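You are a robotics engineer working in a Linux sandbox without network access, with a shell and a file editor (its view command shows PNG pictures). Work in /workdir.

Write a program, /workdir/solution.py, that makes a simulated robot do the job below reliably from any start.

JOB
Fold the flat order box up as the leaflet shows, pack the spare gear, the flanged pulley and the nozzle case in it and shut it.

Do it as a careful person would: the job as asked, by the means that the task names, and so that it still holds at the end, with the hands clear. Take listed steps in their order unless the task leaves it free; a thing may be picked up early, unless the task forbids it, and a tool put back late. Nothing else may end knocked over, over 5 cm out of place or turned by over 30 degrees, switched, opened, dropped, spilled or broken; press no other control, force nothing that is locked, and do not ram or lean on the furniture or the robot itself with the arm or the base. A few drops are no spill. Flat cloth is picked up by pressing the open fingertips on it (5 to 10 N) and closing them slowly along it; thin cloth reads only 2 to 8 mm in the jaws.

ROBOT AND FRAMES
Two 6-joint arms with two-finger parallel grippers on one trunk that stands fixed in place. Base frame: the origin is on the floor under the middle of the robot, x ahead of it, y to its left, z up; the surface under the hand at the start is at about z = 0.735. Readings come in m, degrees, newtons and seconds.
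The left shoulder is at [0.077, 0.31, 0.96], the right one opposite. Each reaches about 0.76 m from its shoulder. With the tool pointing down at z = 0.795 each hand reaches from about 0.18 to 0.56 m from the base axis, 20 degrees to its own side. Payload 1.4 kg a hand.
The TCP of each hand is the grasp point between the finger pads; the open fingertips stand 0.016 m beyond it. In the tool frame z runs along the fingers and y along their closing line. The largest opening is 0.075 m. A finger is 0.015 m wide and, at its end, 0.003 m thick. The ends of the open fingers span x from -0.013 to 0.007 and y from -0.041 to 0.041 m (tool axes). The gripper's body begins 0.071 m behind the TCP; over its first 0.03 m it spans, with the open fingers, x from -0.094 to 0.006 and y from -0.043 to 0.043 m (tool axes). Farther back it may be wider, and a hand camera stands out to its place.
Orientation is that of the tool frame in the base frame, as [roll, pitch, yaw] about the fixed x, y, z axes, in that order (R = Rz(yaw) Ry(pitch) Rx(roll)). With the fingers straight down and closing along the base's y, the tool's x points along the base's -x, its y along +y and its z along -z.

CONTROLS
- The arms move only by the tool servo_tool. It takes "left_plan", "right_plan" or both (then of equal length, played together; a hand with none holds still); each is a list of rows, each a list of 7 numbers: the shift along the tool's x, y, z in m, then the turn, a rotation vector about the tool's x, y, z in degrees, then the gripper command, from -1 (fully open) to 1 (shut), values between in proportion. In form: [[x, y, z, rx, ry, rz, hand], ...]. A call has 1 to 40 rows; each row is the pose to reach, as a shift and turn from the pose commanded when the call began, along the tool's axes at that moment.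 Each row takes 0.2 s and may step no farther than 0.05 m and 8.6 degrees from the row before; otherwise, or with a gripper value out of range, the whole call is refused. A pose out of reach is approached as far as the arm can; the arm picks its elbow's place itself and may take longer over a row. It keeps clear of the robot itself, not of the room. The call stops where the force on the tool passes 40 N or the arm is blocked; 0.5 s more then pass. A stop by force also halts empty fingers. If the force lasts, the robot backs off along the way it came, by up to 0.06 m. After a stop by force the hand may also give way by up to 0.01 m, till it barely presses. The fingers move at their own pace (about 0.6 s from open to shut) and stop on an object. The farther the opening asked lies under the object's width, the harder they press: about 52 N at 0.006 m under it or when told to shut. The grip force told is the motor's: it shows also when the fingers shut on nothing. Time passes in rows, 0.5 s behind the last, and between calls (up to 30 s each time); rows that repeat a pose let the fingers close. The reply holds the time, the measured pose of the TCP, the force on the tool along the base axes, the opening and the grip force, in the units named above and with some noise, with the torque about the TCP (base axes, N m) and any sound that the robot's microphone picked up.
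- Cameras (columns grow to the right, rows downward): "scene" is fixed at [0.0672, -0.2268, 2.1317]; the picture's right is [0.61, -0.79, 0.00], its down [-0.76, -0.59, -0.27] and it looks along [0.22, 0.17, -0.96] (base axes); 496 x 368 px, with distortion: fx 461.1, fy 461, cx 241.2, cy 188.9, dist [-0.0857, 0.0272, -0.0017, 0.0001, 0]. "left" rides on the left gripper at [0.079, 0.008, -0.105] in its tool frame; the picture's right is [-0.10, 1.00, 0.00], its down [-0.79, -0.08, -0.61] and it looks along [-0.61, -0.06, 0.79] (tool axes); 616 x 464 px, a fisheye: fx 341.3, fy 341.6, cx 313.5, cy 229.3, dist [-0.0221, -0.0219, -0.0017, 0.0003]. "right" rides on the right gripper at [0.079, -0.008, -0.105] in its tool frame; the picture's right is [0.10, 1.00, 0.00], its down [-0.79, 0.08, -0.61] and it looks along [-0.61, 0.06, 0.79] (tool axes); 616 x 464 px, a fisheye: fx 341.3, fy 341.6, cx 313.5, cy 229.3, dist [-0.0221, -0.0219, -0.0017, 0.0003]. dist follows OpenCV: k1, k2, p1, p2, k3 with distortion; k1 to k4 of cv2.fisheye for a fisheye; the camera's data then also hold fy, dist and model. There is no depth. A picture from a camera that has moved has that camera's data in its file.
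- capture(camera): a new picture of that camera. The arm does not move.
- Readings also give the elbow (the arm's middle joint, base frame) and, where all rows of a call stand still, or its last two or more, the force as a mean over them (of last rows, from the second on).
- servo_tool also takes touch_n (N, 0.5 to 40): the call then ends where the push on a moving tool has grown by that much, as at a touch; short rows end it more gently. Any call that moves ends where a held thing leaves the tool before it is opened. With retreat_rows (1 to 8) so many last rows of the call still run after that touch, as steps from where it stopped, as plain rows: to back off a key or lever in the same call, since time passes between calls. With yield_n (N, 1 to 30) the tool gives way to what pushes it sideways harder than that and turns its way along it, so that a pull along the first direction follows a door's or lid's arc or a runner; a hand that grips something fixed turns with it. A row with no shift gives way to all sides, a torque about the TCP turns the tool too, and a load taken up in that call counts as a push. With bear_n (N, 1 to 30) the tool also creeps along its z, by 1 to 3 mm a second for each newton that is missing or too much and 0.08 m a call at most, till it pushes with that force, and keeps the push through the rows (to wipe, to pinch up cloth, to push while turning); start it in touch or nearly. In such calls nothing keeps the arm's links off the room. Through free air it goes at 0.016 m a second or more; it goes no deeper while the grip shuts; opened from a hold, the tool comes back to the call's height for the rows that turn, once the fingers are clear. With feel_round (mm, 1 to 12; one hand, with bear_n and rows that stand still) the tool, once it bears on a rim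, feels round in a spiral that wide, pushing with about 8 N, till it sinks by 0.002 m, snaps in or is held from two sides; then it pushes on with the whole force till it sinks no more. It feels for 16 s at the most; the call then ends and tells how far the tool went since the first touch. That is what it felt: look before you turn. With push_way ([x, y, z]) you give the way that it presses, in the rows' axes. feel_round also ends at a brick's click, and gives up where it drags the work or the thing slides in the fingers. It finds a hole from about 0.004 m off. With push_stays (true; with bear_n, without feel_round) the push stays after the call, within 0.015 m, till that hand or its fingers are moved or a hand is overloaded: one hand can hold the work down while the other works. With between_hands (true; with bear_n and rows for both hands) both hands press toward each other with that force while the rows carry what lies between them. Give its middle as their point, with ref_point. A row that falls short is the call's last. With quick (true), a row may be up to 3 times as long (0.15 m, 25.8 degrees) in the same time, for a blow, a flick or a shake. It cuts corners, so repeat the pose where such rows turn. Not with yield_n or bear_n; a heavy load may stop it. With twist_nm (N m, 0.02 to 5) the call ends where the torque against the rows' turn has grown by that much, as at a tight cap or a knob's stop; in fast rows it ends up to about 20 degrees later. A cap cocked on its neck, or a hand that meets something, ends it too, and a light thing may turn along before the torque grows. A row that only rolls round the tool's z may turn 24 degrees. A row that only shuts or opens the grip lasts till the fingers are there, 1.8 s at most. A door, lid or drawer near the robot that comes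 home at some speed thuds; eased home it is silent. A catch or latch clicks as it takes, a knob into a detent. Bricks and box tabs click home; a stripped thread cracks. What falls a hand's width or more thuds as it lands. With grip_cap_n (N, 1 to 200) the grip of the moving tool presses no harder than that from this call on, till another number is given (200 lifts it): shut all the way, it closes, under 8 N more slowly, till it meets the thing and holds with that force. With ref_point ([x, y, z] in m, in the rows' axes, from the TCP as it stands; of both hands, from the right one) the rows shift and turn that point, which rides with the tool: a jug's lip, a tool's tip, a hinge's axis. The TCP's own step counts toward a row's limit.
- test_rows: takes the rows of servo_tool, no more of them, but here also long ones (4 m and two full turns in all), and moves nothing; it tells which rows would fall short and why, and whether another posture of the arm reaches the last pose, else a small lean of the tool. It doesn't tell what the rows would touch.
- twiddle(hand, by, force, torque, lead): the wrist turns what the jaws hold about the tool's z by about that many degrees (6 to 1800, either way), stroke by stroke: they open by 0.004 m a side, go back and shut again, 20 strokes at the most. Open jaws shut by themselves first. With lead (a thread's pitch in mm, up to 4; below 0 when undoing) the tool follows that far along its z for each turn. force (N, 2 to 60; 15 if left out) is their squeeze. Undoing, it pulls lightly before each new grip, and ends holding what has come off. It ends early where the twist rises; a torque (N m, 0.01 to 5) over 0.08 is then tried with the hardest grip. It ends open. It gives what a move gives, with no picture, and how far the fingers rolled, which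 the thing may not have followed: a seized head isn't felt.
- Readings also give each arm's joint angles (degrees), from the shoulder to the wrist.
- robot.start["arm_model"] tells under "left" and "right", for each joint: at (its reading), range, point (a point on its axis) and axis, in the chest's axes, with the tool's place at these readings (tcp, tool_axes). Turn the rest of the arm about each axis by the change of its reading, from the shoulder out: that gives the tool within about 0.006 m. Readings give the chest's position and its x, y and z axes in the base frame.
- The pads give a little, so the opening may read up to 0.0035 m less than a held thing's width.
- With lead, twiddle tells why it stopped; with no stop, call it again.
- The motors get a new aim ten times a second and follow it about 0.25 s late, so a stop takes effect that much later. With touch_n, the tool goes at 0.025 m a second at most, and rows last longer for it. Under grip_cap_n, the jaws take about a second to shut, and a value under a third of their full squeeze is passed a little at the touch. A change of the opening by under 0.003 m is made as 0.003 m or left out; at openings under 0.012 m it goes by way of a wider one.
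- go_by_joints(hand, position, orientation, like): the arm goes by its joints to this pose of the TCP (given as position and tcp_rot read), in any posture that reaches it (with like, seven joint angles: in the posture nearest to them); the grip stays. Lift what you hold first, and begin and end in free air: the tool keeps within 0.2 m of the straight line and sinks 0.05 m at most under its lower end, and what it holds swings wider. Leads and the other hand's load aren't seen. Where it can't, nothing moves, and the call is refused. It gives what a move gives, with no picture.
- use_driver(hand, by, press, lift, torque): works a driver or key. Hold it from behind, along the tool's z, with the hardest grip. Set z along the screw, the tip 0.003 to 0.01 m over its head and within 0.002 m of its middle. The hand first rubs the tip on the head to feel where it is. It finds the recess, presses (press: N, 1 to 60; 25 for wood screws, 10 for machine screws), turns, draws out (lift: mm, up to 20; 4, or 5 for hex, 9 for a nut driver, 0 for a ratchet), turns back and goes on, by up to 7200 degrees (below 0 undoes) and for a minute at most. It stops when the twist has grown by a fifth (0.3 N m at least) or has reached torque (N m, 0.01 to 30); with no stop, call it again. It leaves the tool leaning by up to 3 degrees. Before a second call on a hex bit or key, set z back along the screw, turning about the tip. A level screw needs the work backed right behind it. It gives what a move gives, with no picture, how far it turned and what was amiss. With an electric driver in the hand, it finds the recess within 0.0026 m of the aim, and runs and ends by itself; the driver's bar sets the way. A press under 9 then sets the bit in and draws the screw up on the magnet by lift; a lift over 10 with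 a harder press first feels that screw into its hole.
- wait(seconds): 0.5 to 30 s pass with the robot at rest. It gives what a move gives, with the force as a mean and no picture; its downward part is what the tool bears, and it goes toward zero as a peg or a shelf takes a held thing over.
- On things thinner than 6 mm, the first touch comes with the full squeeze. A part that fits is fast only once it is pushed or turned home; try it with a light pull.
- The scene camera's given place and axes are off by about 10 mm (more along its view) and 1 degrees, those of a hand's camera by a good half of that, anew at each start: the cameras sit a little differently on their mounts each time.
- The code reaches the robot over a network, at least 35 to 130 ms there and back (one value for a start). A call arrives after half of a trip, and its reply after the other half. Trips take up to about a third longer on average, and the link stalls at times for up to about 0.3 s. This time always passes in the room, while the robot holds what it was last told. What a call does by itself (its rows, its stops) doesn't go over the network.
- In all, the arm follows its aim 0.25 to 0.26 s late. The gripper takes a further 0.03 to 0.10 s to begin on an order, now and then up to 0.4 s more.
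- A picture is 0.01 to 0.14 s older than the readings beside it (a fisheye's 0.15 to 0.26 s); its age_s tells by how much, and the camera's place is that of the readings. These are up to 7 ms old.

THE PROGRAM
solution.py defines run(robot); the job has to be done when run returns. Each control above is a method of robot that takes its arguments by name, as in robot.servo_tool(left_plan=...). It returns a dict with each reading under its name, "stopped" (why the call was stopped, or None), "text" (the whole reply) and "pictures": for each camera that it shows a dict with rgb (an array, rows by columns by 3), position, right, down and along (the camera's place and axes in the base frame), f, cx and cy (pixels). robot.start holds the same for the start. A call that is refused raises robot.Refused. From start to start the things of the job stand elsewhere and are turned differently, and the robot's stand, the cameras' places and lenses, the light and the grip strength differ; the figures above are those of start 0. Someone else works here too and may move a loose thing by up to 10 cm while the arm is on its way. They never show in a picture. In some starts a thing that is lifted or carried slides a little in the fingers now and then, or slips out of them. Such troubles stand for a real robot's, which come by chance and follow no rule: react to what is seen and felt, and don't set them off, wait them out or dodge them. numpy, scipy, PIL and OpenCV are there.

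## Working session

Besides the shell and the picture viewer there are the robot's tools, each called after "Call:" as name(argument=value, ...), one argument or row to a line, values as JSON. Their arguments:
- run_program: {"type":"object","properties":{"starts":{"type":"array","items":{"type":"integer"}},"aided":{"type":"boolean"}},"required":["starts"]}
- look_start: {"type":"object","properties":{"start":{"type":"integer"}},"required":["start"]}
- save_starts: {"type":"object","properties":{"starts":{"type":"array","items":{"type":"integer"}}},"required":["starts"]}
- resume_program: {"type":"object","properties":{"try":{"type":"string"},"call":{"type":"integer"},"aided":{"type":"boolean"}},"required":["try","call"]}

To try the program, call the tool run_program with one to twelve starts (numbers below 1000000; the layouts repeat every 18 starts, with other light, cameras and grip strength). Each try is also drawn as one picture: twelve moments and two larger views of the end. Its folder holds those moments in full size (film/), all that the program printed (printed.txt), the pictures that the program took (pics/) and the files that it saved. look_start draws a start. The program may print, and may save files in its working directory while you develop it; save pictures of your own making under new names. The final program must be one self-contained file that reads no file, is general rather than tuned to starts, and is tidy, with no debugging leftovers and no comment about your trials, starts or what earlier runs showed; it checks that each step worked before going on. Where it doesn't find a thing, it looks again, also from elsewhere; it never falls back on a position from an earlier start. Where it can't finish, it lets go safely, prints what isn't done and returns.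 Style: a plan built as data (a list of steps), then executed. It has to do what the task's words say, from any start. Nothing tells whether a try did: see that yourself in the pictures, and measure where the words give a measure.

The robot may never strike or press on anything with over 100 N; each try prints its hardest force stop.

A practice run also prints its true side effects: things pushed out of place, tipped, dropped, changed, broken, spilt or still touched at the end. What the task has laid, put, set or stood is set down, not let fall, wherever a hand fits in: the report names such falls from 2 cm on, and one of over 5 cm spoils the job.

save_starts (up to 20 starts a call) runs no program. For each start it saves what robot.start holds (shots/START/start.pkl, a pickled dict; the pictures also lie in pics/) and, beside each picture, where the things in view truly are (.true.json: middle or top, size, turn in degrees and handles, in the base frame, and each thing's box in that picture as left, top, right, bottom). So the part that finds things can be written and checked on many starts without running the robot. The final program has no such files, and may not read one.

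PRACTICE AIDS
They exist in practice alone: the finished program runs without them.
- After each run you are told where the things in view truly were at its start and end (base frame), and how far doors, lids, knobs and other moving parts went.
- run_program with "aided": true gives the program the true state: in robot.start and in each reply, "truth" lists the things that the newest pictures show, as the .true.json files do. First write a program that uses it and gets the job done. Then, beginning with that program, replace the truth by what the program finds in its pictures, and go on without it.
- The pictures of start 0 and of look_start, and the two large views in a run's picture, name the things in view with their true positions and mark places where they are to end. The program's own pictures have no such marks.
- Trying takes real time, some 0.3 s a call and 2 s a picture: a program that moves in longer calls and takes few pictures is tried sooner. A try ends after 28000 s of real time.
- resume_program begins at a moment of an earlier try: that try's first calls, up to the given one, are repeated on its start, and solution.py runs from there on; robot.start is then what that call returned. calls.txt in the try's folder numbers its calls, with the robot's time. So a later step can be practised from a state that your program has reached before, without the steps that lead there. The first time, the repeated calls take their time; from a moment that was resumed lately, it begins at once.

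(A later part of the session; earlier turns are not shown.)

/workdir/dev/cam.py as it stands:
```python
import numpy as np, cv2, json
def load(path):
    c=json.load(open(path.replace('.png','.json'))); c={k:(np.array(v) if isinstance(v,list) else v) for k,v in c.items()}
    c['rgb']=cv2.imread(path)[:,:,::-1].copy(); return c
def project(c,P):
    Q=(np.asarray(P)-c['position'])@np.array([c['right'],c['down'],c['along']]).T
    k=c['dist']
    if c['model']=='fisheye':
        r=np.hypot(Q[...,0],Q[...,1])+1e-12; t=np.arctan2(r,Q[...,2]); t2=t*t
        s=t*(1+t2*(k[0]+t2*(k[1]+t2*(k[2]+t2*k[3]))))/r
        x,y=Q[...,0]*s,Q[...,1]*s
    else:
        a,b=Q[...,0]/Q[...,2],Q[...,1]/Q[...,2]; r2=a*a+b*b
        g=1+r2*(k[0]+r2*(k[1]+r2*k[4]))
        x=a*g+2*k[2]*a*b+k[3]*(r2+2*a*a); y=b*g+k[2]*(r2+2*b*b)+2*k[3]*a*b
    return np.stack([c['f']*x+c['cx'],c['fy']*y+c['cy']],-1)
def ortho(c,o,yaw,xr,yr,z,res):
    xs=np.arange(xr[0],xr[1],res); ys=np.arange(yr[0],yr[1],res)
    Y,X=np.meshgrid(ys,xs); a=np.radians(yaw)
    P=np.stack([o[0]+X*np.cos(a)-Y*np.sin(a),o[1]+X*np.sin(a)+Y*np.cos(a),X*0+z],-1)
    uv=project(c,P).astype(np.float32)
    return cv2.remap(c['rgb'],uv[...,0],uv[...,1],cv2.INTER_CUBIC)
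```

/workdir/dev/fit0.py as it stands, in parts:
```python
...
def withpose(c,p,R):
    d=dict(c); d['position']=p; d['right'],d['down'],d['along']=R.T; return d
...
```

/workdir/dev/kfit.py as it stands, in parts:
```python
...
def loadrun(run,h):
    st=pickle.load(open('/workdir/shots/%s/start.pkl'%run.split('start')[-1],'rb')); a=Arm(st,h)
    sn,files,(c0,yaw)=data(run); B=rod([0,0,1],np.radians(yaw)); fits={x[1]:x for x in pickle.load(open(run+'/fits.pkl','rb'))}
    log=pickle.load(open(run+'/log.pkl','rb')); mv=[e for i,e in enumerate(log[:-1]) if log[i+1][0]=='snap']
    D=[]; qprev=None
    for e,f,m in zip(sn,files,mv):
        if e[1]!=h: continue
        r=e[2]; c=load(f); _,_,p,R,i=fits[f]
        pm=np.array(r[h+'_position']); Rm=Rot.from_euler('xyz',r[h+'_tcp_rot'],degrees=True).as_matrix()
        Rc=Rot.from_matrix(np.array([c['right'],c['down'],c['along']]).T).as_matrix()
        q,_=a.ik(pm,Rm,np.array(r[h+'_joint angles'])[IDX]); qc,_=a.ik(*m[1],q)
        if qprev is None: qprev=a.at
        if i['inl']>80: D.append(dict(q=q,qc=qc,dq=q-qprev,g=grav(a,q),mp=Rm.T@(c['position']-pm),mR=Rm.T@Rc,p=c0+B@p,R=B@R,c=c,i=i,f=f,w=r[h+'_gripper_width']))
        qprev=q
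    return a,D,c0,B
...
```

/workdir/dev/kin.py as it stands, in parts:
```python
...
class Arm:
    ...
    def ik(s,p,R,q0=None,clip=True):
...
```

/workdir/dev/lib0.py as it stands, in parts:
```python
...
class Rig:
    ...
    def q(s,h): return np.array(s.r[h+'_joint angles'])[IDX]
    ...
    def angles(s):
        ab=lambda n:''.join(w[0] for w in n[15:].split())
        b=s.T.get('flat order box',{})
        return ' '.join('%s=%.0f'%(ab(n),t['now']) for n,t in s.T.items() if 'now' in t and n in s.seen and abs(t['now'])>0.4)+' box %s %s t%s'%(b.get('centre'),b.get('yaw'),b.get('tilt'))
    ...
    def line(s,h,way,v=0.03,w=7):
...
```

View /workdir/m0.png

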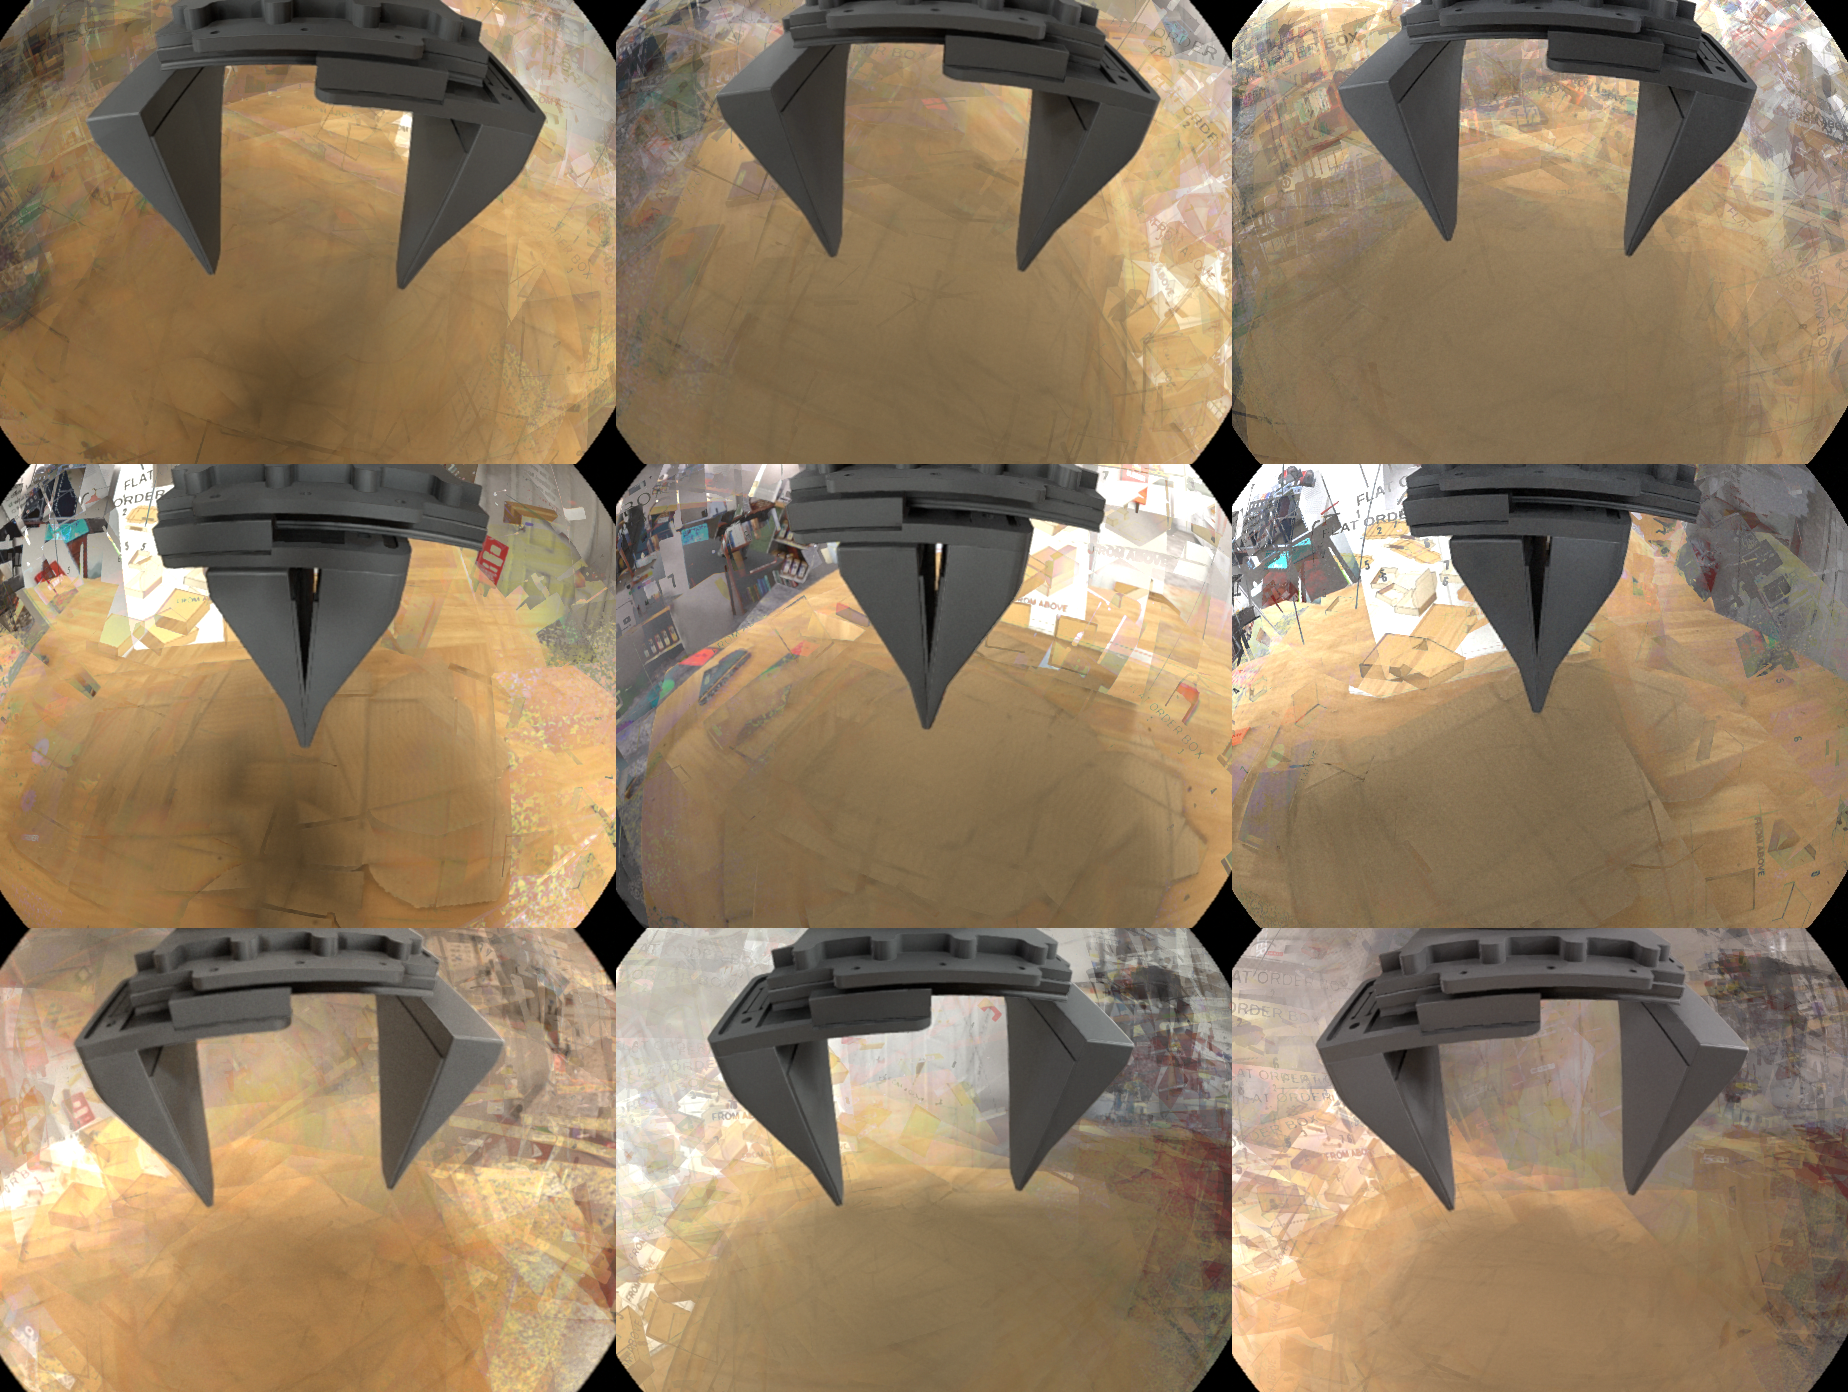

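```bash
cd /workdir; cat > dev/plot.py <<'E'
import numpy as np,cv2
COL=[(0,0,220),(220,0,0),(0,160,0),(0,140,220),(160,0,160),(120,120,0),(0,0,0),(120,120,120)]
def panel(series,w=260,h=170,title='',line=False):
    im=np.full((h,w,3),255,np.uint8); X=np.concatenate([np.ravel(s[0]) for s in series]); Y=np.concatenate([np.ravel(s[1]) for s in series])
    x0,x1,y0,y1=X.min(),X.max()+1e-9,Y.min(),Y.max()+1e-9
    f=lambda x,y:(int(8+(x-x0)/(x1-x0)*(w-16)),int(h-14-(y-y0)/(y1-y0)*(h-28)))
    if y0<0<y1: cv2.line(im,f(x0,0),f(x1,0),(200,200,200))
    if x0<0<x1: cv2.line(im,f(0,y0),f(0,y1),(200,200,200))
    for k,(x,y) in enumerate(series):
        P=[f(a,b) for a,b in zip(x,y)]
        for p in P: cv2.circle(im,p,2,COL[k%8],-1)
        if line: cv2.polylines(im,[np.array(P)],False,COL[k%8])
    cv2.putText(im,'%s y %.2f..%.2f'%(title,y0,y1),(4,11),0,0.4,(0,0,0)); cv2.putText(im,'x %.2f..%.2f'%(x0,x1),(4,h-3),0,0.4,(0,0,0)); cv2.rectangle(im,(0,0),(w-1,h-1),(0,0,0))
    return im
def grid(ims,cols,f='/workdir/m0.png'):
    ims=list(ims)
    while len(ims)%cols: ims.append(ims[0]*0)
    cv2.imwrite(f,np.vstack([np.hstack(ims[i:i+cols]) for i in range(0,len(ims),cols)]))
E
python3 - <<'E'
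import re
s=open('/workdir/dev/kfit.py').read()
s=s.replace("        q,_=a.ik(pm,Rm,","        c00=st['pictures'][h]; R00=Rot.from_euler('xyz',st[h+'_tcp_rot'],degrees=True).as_matrix(); mR=R00.T@Rot.from_matrix(np.array([c00['right'],c00['down'],c00['along']]).T).as_matrix(); mp=R00.T@(c00['position']-st[h+'_position']); Rm=Rc@mR.T; pm=c['position']-Rm@mp\n        q,_=a.ik(pm,Rm,")
open('/workdir/dev/kfit.py','w').write(s)
E
cat > dev/fr.py <<'E'
from kfit import *
from plot import *
ims=[]
for run in sorted(glob.glob('/workdir/runs/012_*')):
  for h in ('right','left'):
    a,D,c0,B=loadrun(run,h)
    e=np.array([d['qc']-d['q'] for d in D]); g=np.array([d['g'] for d in D]); dq=np.array([d['dq'] for d in D]); q=np.array([d['q'] for d in D])
    out=[]
    for j in range(6):
        s=np.sign(dq[:,j]); ok=np.abs(dq[:,j])>2; x=g[:,j] if j else q[:,j]
        ims.append(panel([(x[ok&(s==k)],e[ok&(s==k),j]) for k in (1,-1)],200,130,'J%d'%(j+1)))
        A=np.c_[s*0+1,s,g[:,j],s*np.abs(g[:,j])][ok]
        x=np.linalg.lstsq(np.vstack([A,np.diag([0,0,.3,.3])]),np.r_[e[ok,j],0,0,0,0],rcond=None)[0]; out.append('%s %.2f'%(x.round(2),(A@x-e[ok,j]).std()))
    print(run[-7:],h,' '.join(out))
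grid(ims,6)
E
cd dev; python3 fr.py; python3 kfit.py | grep -A1 -E "base" | cut -c1-200
```

```text
start12 right [-0.09  0.23  0.    0.  ] 0.14 [-0.42  0.09  0.04  0.06] 0.17 [ 0.59 -0.62 -0.11  0.24] 0.28 [ 0.1   0.32 -0.38 -0.12] 0.22 [-0.04  0.31 -0.27  0.01] 0.13 [-0.11  0.43  0.1  -0.06] 0.16
start12 left [-0.08  0.24  0.    0.  ] 0.10 [-0.06  0.08  0.01  0.06] 0.22 [ 1.22 -1.11 -0.28  0.29] 0.43 [ 0.37  0.19 -0.29  0.09] 0.29 [ 0.02  0.44 -0.08 -0.24] 0.14 [-0.12  0.29 -0.08  0.1 ] 0.12
_start3 right [-0.01  0.22  0.    0.  ] 0.16 [-0.42  0.59  0.04 -0.01] 0.15 [ 0.75 -1.08 -0.14  0.3 ] 0.25 [-0.05  0.22  0.48  0.2 ] 0.17 [-0.02  0.26 -0.5  -0.02] 0.12 [ 0.01  0.22  0.3  -0.03] 0.18
_start3 left [0.   0.16 0.   0.  ] 0.11 [-0.8  -0.45  0.07  0.12] 0.17 [ 4.68 -2.77 -0.93  0.6 ] 0.57 [0.1  0.04 0.33 0.5 ] 0.41 [-0.04  0.23 -0.06  0.55] 0.16 [-0.06  0.28  0.2   0.  ] 0.18
_start7 right [0.06 0.24 0.   0.  ] 0.12 [-0.28  0.32  0.02  0.03] 0.16 [ 1.48 -1.21 -0.3   0.34] 0.22 [ 0.13  0.11 -0.1   0.2 ] 0.17 [-0.06  0.31 -0.38  0.23] 0.13 [ 0.11  0.26  0.22 -0.11] 0.11
_start7 left [-0.   0.2  0.   0. ] 0.08 [ 0.24  0.14 -0.02  0.06] 0.16 [ 0.73  0.31 -0.19  0.03] 0.54 [ 0.74  0.29 -0.58  0.07] 0.38 [-0.08  0.34 -0.09  0.1 ] 0.14 [-0.09  0.38 -0.01 -0.02] 0.11
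  off+flex+lash+base   rms [0.56 1.27 0.67 0.26 0.26 0.2 ] off [ 0.2 -0.9  0.9 -3.3  1.4 -1.7] cam [7.4 0.3 4.9 0.6 0.4 0. ]
                       flex [-0.    0.12 -0.    0.7   1.09 -0.  ] lash [-0.   -0.1   0.1   0.05  0.1   0.16] x [-8.44 -0.    0.51  0.57 -1.12  0.23]
--
  off+flex+lash+base   rms [1.01 0.79 0.57 0.17 0.18 0.19] off [ 0.3  0.2  0.4 -2.9  1.7  1. ] cam [ 0.7  3.3 -6.3 -0.3  0.1 -0.3]
                       flex [-0.    0.07 -0.01 -0.11 -0.56  0.01] lash [ 0.    0.02  0.04 -0.24  0.14  0.2 ] x [-11.07  -3.86   1.43  -0.13  -1.11  -0.27]
--
  off+flex+lash+base   rms [1.09 1.46 1.35 0.52 0.34 0.18] off [ 0.3 -0.1  0.3  1.1  1.7 -3.8] cam [-4.6 -0.4  3.7 -0.9  0.6  0.1]
                       flex [-0.    0.11  0.15  0.83  0.15  0.02] lash [ 0.   -0.01  0.04  0.04  0.32  0.35] x [11.33  2.4  -1.85  0.42 -1.6   0.26]
--
  off+flex+lash+base   rms [1.33 0.82 0.82 0.27 0.29 0.17] off [-0.4 -0.7  2.1 -1.2 -0.9 -1.7] cam [ 2.4 -0.4 -4.6 -0.1 -0.2  0.1]
                       flex [ 0.    0.11 -0.09  0.09  0.14  0.01] lash [ 0.   -0.07  0.2  -0.12  0.17  0.17] x [-2.13 -7.76 -0.78 -0.07 -1.48  0.36]
--
  off+flex+lash+base   rms [1.08 1.34 1.21 0.5  0.32 0.24] off [-0.1 -0.6  0.5 -0.1 -1.9  1.6] cam [ 1.9  2.8  5.1 -0.7  0.1 -0. ]
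                       flex [-0.    0.1   0.01  0.38  0.61  0.02] lash [-0.   -0.06  0.05  0.13  0.11  0.43] x [ 3.27 -6.17 -3.8   0.23 -1.01 -0.05]
--
  off+flex+lash+base   rms [0.77 0.82 0.48 0.1  0.11 0.13] off [-0.3 -1.2  0.9  0.4 -1.2  1.2] cam [ 1.7  5.1 -1.5 -0.1  0.2 -0.4]
                       flex [-0.    0.08 -0.03  0.48 -0.6   0.  ] lash [ 0.   -0.13  0.1   0.04  0.22  0.24] x [ 0.79 -1.28 -3.44  0.4  -0.6   0.31]
```

View /workdir/m0.png

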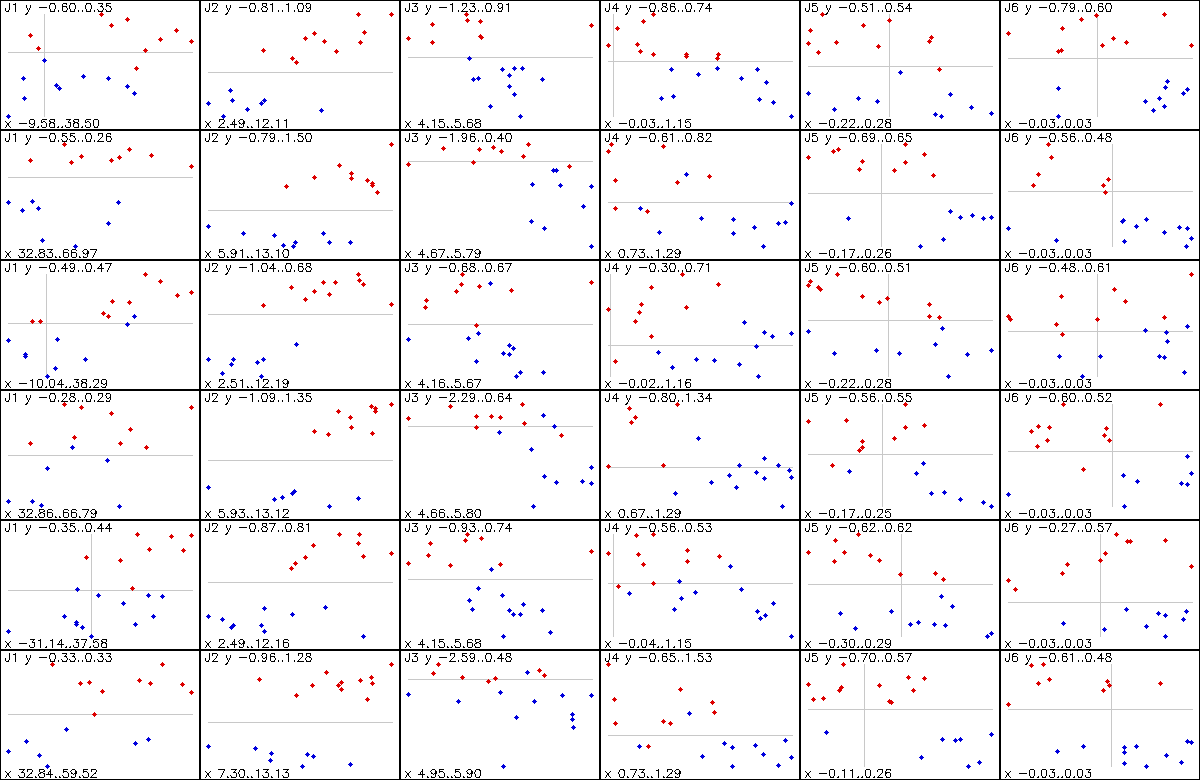

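```bash
cd /workdir; cat > dev/tips.py <<'E'
from fit0 import *
def rays(c,uv):
    x=(uv[...,0]-c['cx'])/c['f']; y=(uv[...,1]-c['cy'])/c['fy']; td=np.hypot(x,y)+1e-12; t=td.copy(); k=c['dist']
    for _ in range(8): t2=t*t; t=td/(1+t2*(k[0]+t2*(k[1]+t2*(k[2]+t2*k[3]))))
    return np.stack([x/td*np.sin(t),y/td*np.sin(t),np.cos(t)],-1)
def toolcam(st,h):
    c=st['pictures'][h]; R0=Rot.from_euler('xyz',st[h+'_tcp_rot'],degrees=True).as_matrix()
    return withpose(c,R0.T@(c['position']-st[h+'_position']),R0.T@Rot.from_matrix(np.array([c['right'],c['down'],c['along']]).T).as_matrix())
if __name__=='__main__':
  rows=[]
  for h in ('right','left'):
    ims=[]
    for s in range(18):
        st=pickle.load(open('/workdir/shots/%d/start.pkl'%s,'rb')); c=toolcam(st,h)
        if s<4: print(h,s,c['position'],c['along'],c['f'],c['cx'],c['cy'])
        uv=project(c,np.array([[0.007,.0375,.016],[0.007,.041,.016],[-.008,.0375,.016],[0,.0375,0]]))
        u0=np.round(uv[0]).astype(int)-[30,25]; im=cv2.resize(c['rgb'][u0[1]:u0[1]+70,u0[0]:u0[0]+60,::-1],None,fx=2.5,fy=2.5,interpolation=cv2.INTER_CUBIC)
        im=np.clip(im*1.4,0,255).astype(np.uint8)
        for p,col in zip(uv,[(0,0,255),(0,0,255),(0,255,0),(255,0,0)]): cv2.circle(im,tuple(np.round((p-u0+.5)*2.5).astype(int).tolist()),2,col,-1)
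        ims.append(im)
    rows+=[np.hstack(ims[:9]),np.hstack(ims[9:])]
  cv2.imwrite('/workdir/m0.png',np.vstack(rows))
E
cd dev; python3 tips.py
```

```text
right 0 [ 0.0786 -0.0079 -0.1057] [-0.6104  0.0591  0.7899] 341.3 313.5 229.3
right 1 [ 0.079  -0.0069 -0.1057] [-0.6089  0.0591  0.791 ] 341.3 313.5 229.3
right 2 [ 0.0789 -0.0073 -0.1057] [-0.6089  0.06    0.791 ] 341.3 313.5 229.3
right 3 [ 0.0784 -0.0078 -0.1059] [-0.6095  0.0598  0.7905] 341.3 313.5 229.3
left 0 [ 0.0782  0.0077 -0.105 ] [-0.6099 -0.0595  0.7902] 341.3 313.5 229.3
left 1 [ 0.0792  0.0089 -0.105 ] [-0.6083 -0.0604  0.7914] 341.3 313.5 229.3
left 2 [ 0.079   0.0084 -0.1049] [-0.6088 -0.0604  0.791 ] 341.3 313.5 229.3
left 3 [ 0.0784  0.0082 -0.1051] [-0.6094 -0.0608  0.7905] 341.3 313.5 229.3
```

View /workdir/m0.png

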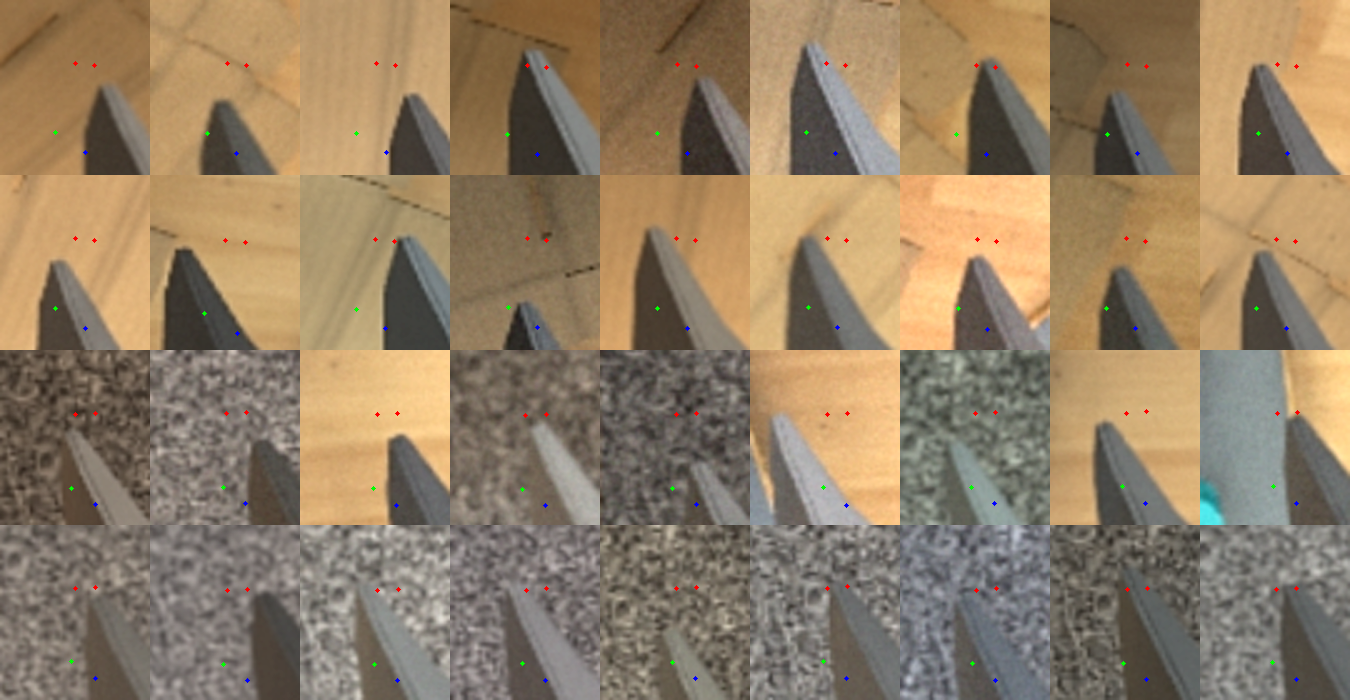

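```bash
cd /workdir; cat > dev/a_geom.py <<'E'
import cv2
import numpy as np
from scipy.ndimage import gaussian_filter1d
from scipy.spatial.transform import Rotation

TABLE = 0.735
HANDS = ('left', 'right')
X, Y, Z = np.eye(3)
MM = 1e-3


# ---------------------------------------------------------------- geometry

def unit(v):
    return v / np.linalg.norm(v, axis=-1, keepdims=True)


def turn(axis, degrees):
    """Rotation matrix about a unit axis."""
    x, y, z = axis
    k = np.array([[0, -z, y], [z, 0, -x], [-y, x, 0]])
    a = np.radians(degrees)
    return np.eye(3) + np.sin(a) * k + (1 - np.cos(a)) * k @ k


def from_vector(w):
    size = np.linalg.norm(w)
    return turn(w / size, size) if size > 1e-12 else np.eye(3)


def to_vector(rot):
    w = np.array([rot[2, 1] - rot[1, 2], rot[0, 2] - rot[2, 0], rot[1, 0] - rot[0, 1]]) / 2
    sine, cosine = np.linalg.norm(w), (np.trace(rot) - 1) / 2
    if cosine < -0.99:
        return Rotation.from_matrix(rot).as_rotvec(degrees=True)
    return w * np.degrees(np.arctan2(sine, cosine)) / max(sine, 1e-12)


def heading(v):
    return np.degrees(np.arctan2(v[1], v[0]))


def wrap(degrees):
    return (degrees + 180) % 360 - 180


def attitude(bearing, tilt=0, roll=0):
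    """Tool axes: fingers down, then rolled, then tilted so that they point toward the bearing."""
    return turn(Z, bearing) @ turn(Y, -tilt) @ np.diag([-1.0, 1, -1]) @ turn(Z, roll)


# ---------------------------------------------------------------- the arms

JOINTS = [0, 1, 3, 4, 5, 6]
TIP = np.array([0, 0, 0.016])
OPEN = 0.075
STIFFNESS = np.radians([80, 80, 80, 10, 10, 10])
FRICTION = np.array([0.25, 0.6, 0.4, 0.35, 0.33, 0.3])

# What the readings leave out, per arm: mean and spread of each group of errors.
ERRORS = {
    'zero': ([0] * 6, [0.8, 1, 1.2, 2.5, 2.5, 2.5]),
    'play': ([0] * 6, [0.08, 0.1, 0.12, 0.25, 0.25, 0.3]),
    'sag': ([0, 0.1, 0.04, 0.4, 0.3, 0], [1e-4, 0.04, 0.08, 0.4, 0.6, 1e-4]),
    'base shift': ([0] * 3, [7, 5, 3]),
    'base turn': ([0.2, -1, 0], [0.4, 0.6, 0.3]),
    'lens shift': ([0] * 3, [4, 4, 4]),
    'lens turn': ([0] * 3, [0.6, 0.6, 0.6]),
}
ERROR_MEAN, ERROR_SPREAD = (np.concatenate(part) for part in zip(*ERRORS.values()))
ZERO, PLAY, SAG, BASE_SHIFT, BASE_TURN, LENS_SHIFT, LENS_TURN = (
    slice(end - len(mean), end) for (mean, _), end in
    zip(ERRORS.values(), np.cumsum([len(mean) for mean, _ in ERRORS.values()])))


def read_pose(reply, hand):
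    rot = Rotation.from_euler('xyz', reply[hand + '_tcp_rot'], degrees=True).as_matrix()
    return np.array(reply[hand + '_position']), rot


def lens_pose(picture):
    axes = np.array([picture['right'], picture['down'], picture['along']]).T
    return np.array(picture['position']), Rotation.from_matrix(axes).as_matrix()


class Arm:
    """Kinematics of one arm, as read and as corrected by the estimated errors."""

    def __init__(self, start, hand):
        model = start['arm_model'][hand]
        origin, axes = np.array(start['chest position']), np.array(start['chest axes']).T
        self.home = np.array(model['at'])[JOINTS]
        self.low, self.high = np.array(model['range'])[JOINTS].T
        self.points = np.array(model['point'])[JOINTS] @ axes.T + origin
        self.axes = unit(np.array(model['axis'])[JOINTS] @ axes.T)
        self.tcp = axes @ model['tcp'] + origin
        self.rot = Rotation.from_matrix(axes @ np.array(model['tool_axes']).T).as_matrix()
        place, rot = lens_pose(start['pictures'][hand])
        self.mount = self.rot.T @ (place - self.tcp), self.rot.T @ rot
        self.errors = ERROR_MEAN.copy()

    def chain(self, q):
        """TCP, tool axes, and a point on each joint's axis with its direction."""
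        rot, shift, points, axes = np.eye(3), np.zeros(3), [], []
        for point, axis, angle in zip(self.points, self.axes, q - self.home):
            points.append(rot @ point + shift)
            axes.append(rot @ axis)
            rot = rot @ turn(axis, angle)
            shift = points[-1] - rot @ point
        return rot @ self.tcp + shift, rot @ self.rot, np.array(points), np.array(axes)

    def torque(self, q, force=None):
        """Torque on the joints from the arm's weight, or from a force at the fingertips."""
        tcp, rot, points, axes = self.chain(q)
        if force is not None:
            return np.cross(axes, tcp + rot @ TIP - points) @ force
        centres = np.array([points[0], points[1:3].mean(0), points[2:4].mean(0), points[4], points[5],
                            tcp + rot @ [-0.035, 0, -0.1]])
        weights = -9.81 * np.array([0, 1.47, 0.98, 0.47, 0.4, 0.6])
        levers = np.array([weights[j:] @ (centres[j:] - points[j]) for j in range(6)])
        return (axes * np.cross(levers, Z)).sum(1)

    def true_pose(self, q, errors=None, load=None):
        """Where the point between the fingertips really is, and the tool's axes."""
        e = self.errors if errors is None else errors
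        load = self.torque(q) if load is None else load
        tcp, rot = self.chain(q + e[ZERO] + e[PLAY] + e[SAG] * load)[:2]
        lean, foot = from_vector(e[BASE_TURN]), self.points[0]
        return lean @ (tcp + rot @ TIP - foot) + foot + e[BASE_SHIFT] * MM, lean @ rot

    def true_mount(self, errors=None):
        """The camera's place and axes in the tool frame, from the point between the fingertips."""
        e = self.errors if errors is None else errors
        return self.mount[0] - TIP + e[LENS_SHIFT] * MM, self.mount[1] @ from_vector(e[LENS_TURN])

    def solve(self, place, rot, q):
        """Joint angles for a TCP pose as read, and how far they miss it."""
        for _ in range(40):
            tcp, now, points, axes = self.chain(q)
            miss = np.r_[place - tcp, 0.2 * np.radians(to_vector(rot @ now.T))]
            if np.linalg.norm(miss) < 1e-5:
                break
            jac = np.hstack([np.cross(axes, tcp - points), 0.2 * axes])
            step = np.degrees(np.linalg.solve(jac @ jac.T + 1e-5 * np.eye(6), jac @ miss))
            q = np.clip(q + step * min(1, 20 / np.abs(step).max()), self.low - 8, self.high + 8)
        return q, np.linalg.norm(miss)

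    def solve_true(self, tip, rot, q):
        """Joint readings at which the fingertips really have this pose, and how far they miss it."""
        e = self.errors
        lean, foot = from_vector(e[BASE_TURN]), self.points[0]
        rot = lean.T @ rot
        place = lean.T @ (tip - foot - e[BASE_SHIFT] * MM) + foot - rot @ TIP
        real, miss = self.solve(place, rot, q + e[ZERO])
        return real - e[ZERO] - e[PLAY] - e[SAG] * self.torque(real), miss


# ---------------------------------------------------------------- the box

CARD = 3.0


def mirrored(half):
    return half + [(-x, y) for x, y in reversed(half)]


def box_panels():
    """name: (parent, a point on the crease, the way the flat panel extends from it, outline), in mm.

    The box's frame lies under the middle of its floor, x toward its right side and y toward its lid.
    """
    panels = {
        'floor': (None, (0, 0), (0, 1), mirrored([(91.5, -76.5), (91.5, 76.5)])),
        'front': ('floor', (0, -76.5), (0, -1), mirrored([(93, -124.5), (93, -76.5)])),
        'top': ('front', (0, -124.5), (0, -1), mirrored([(89.5, -131.5), (89.5, -124.5)])),
        'inner': ('top', (0, -131.5), (0, -1), mirrored([(33, -177.7), (34, -181.5), (68, -181.5), (69, -177.7),
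                                                         (86.5, -177.7), (89.5, -131.5)])),
        'back': ('floor', (0, 76.5), (0, 1), mirrored([(91.4, 76.5), (91.4, 124.5)])),
        'lid': ('back', (0, 124.5), (0, 1), mirrored([(87, 124.5), (87, 266.3)])),
        'flap': ('lid', (0, 266.3), (0, 1), mirrored([(81, 266.3), (70, 305.5)])),
    }
    for side, s in (('right', 1), ('left', -1)):
        for name, (parent, (px, py), (dx, dy), outline) in {
            'side': ('floor', (91.5, 0), (1, 0), [(91.5, -73), (139.4, -73), (139.4, 73.4), (91.5, 73.4)]),
            'front ear': (side + ' side', (117, -73), (0, -1),
                          [(95.3, -132.4), (128, -132.4), (138.2, -113), (138.2, -73), (95.3, -73)]),
            'back ear': (side + ' side', (116, 73.4), (0, 1),
                         [(94.1, 73.4), (137.3, 73.4), (137.3, 110), (126.5, 129.5), (94.1, 129.5)]),
            'wing': ('lid', (87, 195), (1, 0), [(87, 132), (97, 135), (107, 144), (117, 159), (125.6, 175),
                                                (125.6, 244), (87, 258.5)]),
        }.items():
            panels[side + ' ' + name] = (parent, (s * px, py), (s * dx, dy), [(s * x, y) for x, y in outline][::s])
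    return panels


PANELS = box_panels()
CREASES = list(PANELS)[1:]


class Box:
    """The box's place on the table and the angles of its creases."""

    def __init__(self, state):
        self.state = np.array(state, float)
        self.origin = np.array([state[0] * MM, state[1] * MM, TABLE])
        self.yaw = state[2]
        self.rot = turn(Z, self.yaw)
        self.angle = dict(zip(CREASES, state[3:]))
        self.frames = {'floor': (self.rot, self.origin)}
        for name in CREASES:
            parent, (px, py), (dx, dy), _ = PANELS[name]
            rot, shift = self.frames[parent]
            pivot = np.array([px, py, CARD / 2]) * MM
            folded = rot @ turn((dy, -dx, 0), self.angle[name])
            self.frames[name] = folded, shift + (rot - folded) @ pivot

    def at(self, points, panel='floor'):
        """Base-frame place of points given in mm on the flat blank, riding with a panel."""
        rot, shift = self.frames[panel]
        return np.asarray(points) * MM @ rot.T + shift

    def way(self, direction, panel='floor'):
        return self.frames[panel][0] @ direction

    def local(self, points, panel='floor'):
        rot, shift = self.frames[panel]
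        return (points - shift) @ rot / MM

    def bent(self, angles):
        return Box(np.r_[self.state[:3], [angles.get(name, self.angle[name]) for name in CREASES]])


# ---------------------------------------------------------------- cameras

def project(picture, points):
    """Pixels of points given in the camera's own axes."""
    k = picture['dist']
    if picture['model'] == 'fisheye':
        radius = np.hypot(points[..., 0], points[..., 1]) + 1e-12
        angle = np.minimum(np.arctan2(radius, points[..., 2]), 1.4)
        a2 = angle * angle
        scale = angle * (1 + a2 * (k[0] + a2 * (k[1] + a2 * (k[2] + a2 * k[3])))) / radius
        x, y = points[..., 0] * scale, points[..., 1] * scale
    else:
        a, b = points[..., 0] / points[..., 2], points[..., 1] / points[..., 2]
        r2 = a * a + b * b
        gain = 1 + r2 * (k[0] + r2 * (k[1] + r2 * k[4]))
        x = a * gain + 2 * k[2] * a * b + k[3] * (r2 + 2 * a * a)
        y = b * gain + k[2] * (r2 + 2 * b * b) + 2 * k[3] * a * b
    return np.stack([picture['f'] * x + picture['cx'], picture['fy'] * y + picture['cy']], -1)


def sight_lines(picture, pixels):
    """Directions, in a hand camera's own axes, of its pixels."""
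    k = picture['dist']
    x, y = (pixels[..., 0] - picture['cx']) / picture['f'], (pixels[..., 1] - picture['cy']) / picture['fy']
    angle = bent = np.hypot(x, y) + 1e-12
    for _ in range(8):
        a2 = angle * angle
        angle = bent / (1 + a2 * (k[0] + a2 * (k[1] + a2 * (k[2] + a2 * k[3]))))
    return np.stack([x / bent * np.sin(angle), y / bent * np.sin(angle), np.cos(angle)], -1)
E
cat > dev/cal3.py <<'E'
# offline calibration of a start from its 012 run -> dev/cal_S.pkl
import sys; sys.path.insert(0,'/workdir/dev')
import kfit, glob, pickle
from a_geom import *
from scipy.optimize import least_squares
np.set_printoptions(precision=2,suppress=True,linewidth=200)
def tips(pic,arm,img):
    L=np.log(cv2.GaussianBlur(img.astype(np.float32),(0,0),0.6)+3); ch=L[...,0]-L[...,2]; out=[]
    mp,mR=arm.true_mount(ERROR_MEAN)
    for s in (1,-1):
        u=project(pic,(np.array([0.0045,s*0.0385,0])-mp)@mR).round().astype(int)
        w=cv2.resize(ch[u[1]-35:u[1]+55,u[0]-45:u[0]+45],None,fx=4,fy=4,interpolation=cv2.INTER_CUBIC)
        lo,hi=np.percentile(w,5),np.percentile(w,60); m=(w<(lo+hi)/2).astype(np.uint8)
        n,lab,st,_=cv2.connectedComponentsWithStats(m); k=1+st[1:,4].argmax(); yy,xx=np.nonzero(lab==k)
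        top=yy.min(); sel=yy<top+8
        out.append([(xx[sel].mean()+.5)/4-.5+u[0]-45,(top+1)/4-.5+u[1]-35])
    return np.array(out)
for run in sorted(glob.glob('/workdir/runs/012_*')):
    S=run.split('start')[-1]; st=pickle.load(open('/workdir/shots/%s/start.pkl'%S,'rb')); cal={}
    for h in HANDS:
        a0,D,c0,B=kfit.loadrun(run,h); arm=Arm(st,h); pic=st['pictures'][h]
        U=np.array([tips(pic,arm,d['c']['rgb']) for d in D if d['w']>0.07]); u=np.median(U,0)
        for d in D:
            p,R=lens_pose(d['c']); Rm=R@arm.mount[1].T; d['q']=arm.solve(p-Rm@arm.mount[0],Rm,d['q'])[0]; d['g']=arm.torque(d['q'])
        def errs(e):
            mp,mR=arm.true_mount(e); E=[]
            for d in D:
                t,R=arm.true_pose(d['q'],e,d['g']); Rt=d['R']@mR.T
                E.append(np.r_[(t-(d['p']-Rt@mp))*1e3,to_vector(R@Rt.T)])
            return np.array(E)
        def tres(e):
            mp,mR=arm.true_mount(e); return (project(pic,(np.array([[0.0045,0.0385,0],[0.0045,-0.0385,0]])-mp)@mR)-u).ravel()
        for wt in (0,2):
            o=least_squares(lambda e:np.r_[(errs(e)*[1,1,1,3,3,3]).ravel(),(e-ERROR_MEAN)/ERROR_SPREAD,tres(e)*wt],ERROR_MEAN,loss='soft_l1')
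            print(S,h,wt,errs(o.x).std(0),'zero',o.x[ZERO],'lens',o.x[LENS_SHIFT],o.x[LENS_TURN],tres(o.x),np.median(np.abs(U-u),0).ravel() if wt else '')
        cal[h]=o.x
    pickle.dump(cal,open('/workdir/dev/cal_%s.pkl'%S,'wb'))
E
cd dev; python3 cal3.py
```

```text
12 left 0 [1.   0.85 0.55 0.17 0.19 0.19] zero [ 0.46 -0.27  0.15 -3.28  1.62  1.13] lens [ 0.68  3.73 -6.2 ] [-0.22  0.06 -0.21] [-6.43 -0.18  3.63 -0.89] 
12 left 2 [1.01 1.   0.54 0.17 0.2  0.19] zero [ 0.44 -0.34  0.34 -3.41  1.64  1.18] lens [ 0.04  3.71 -4.59] [-0.23  0.   -0.12] [-5.39  0.29  2.81 -0.01] [0.49 1.12 0.56 1.38]
12 right 0 [0.57 1.32 0.65 0.28 0.25 0.2 ] zero [ 0.37 -0.94  0.69 -3.23  1.38 -1.8 ] lens [7.44 0.53 4.14] [0.55 0.35 0.08] [-4.88  1.41 -0.05  2.54] 
12 right 2 [0.63 1.37 0.66 0.28 0.25 0.2 ] zero [ 0.42 -0.96  0.71 -3.16  1.4  -1.45] lens [ 6.91 -0.24  3.55] [ 0.54  0.53 -0.15] [-4.26  0.07  0.91  0.42] [0.59 0.62 0.49 0.5 ]
3 left 0 [1.39 0.82 0.72 0.27 0.32 0.2 ] zero [-0.58 -0.57  1.32 -1.41 -0.85 -1.77] lens [ 2.48 -0.5  -4.99] [-0.1  -0.13  0.05] [-5.43 -2.11  3.12 -5.1 ] 
3 left 2 [1.32 1.   0.85 0.27 0.34 0.19] zero [-0.58 -0.75  1.58 -1.66 -0.88 -1.  ] lens [ 2.05  0.83 -1.58] [-0.08 -0.59  0.69] [-4.47  0.38  0.91 -0.28] [0.51 1.   0.36 0.5 ]
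3 right 0 [1.08 1.42 1.33 0.54 0.35 0.22] zero [ 0.42 -0.54  0.48  1.19  1.72 -3.87] lens [-4.55 -0.04  2.92] [-0.81  0.59  0.19] [-1.9   0.39  4.65 -0.19] 
3 right 2 [1.16 1.5  1.32 0.54 0.36 0.22] zero [ 0.45 -0.46  0.48  1.18  1.75 -4.11] lens [-5.06  0.61  3.83] [-0.79  0.42  0.4 ] [-1.75  0.11  3.31  0.2 ] [0.34 0.75 0.46 0.25]
7 left 0 [0.81 0.86 0.49 0.1  0.13 0.16] zero [-0.53 -0.8   0.46  0.43 -1.19  1.46] lens [ 1.64  5.73 -1.94] [-0.04  0.04 -0.28] [-4.53  2.09  0.75  0.03] 
7 left 2 [0.86 0.91 0.53 0.11 0.13 0.16] zero [-0.54 -0.83  0.6   0.33 -1.13  1.75] lens [ 1.    6.1  -1.56] [-0.05 -0.17  0.02] [-4.16  0.87  0.5  -0.13] [0.47 1.88 0.53 0.62]
7 right 0 [1.1  1.31 1.23 0.53 0.34 0.25] zero [-0.1  -0.58  0.36 -0.09 -1.8   1.53] lens [1.87 2.98 4.7 ] [-0.68  0.09  0.02] [-2.11 -2.18  4.5  -2.72] 
7 right 2 [1.13 1.36 1.19 0.55 0.35 0.25] zero [-0.2  -0.42  0.28 -0.17 -1.78  1.16] lens [1.64 3.65 6.91] [-0.66 -0.06  0.21] [-1.65  0.04  2.41  0.04] [0.41 0.38 0.26 0.75]
```

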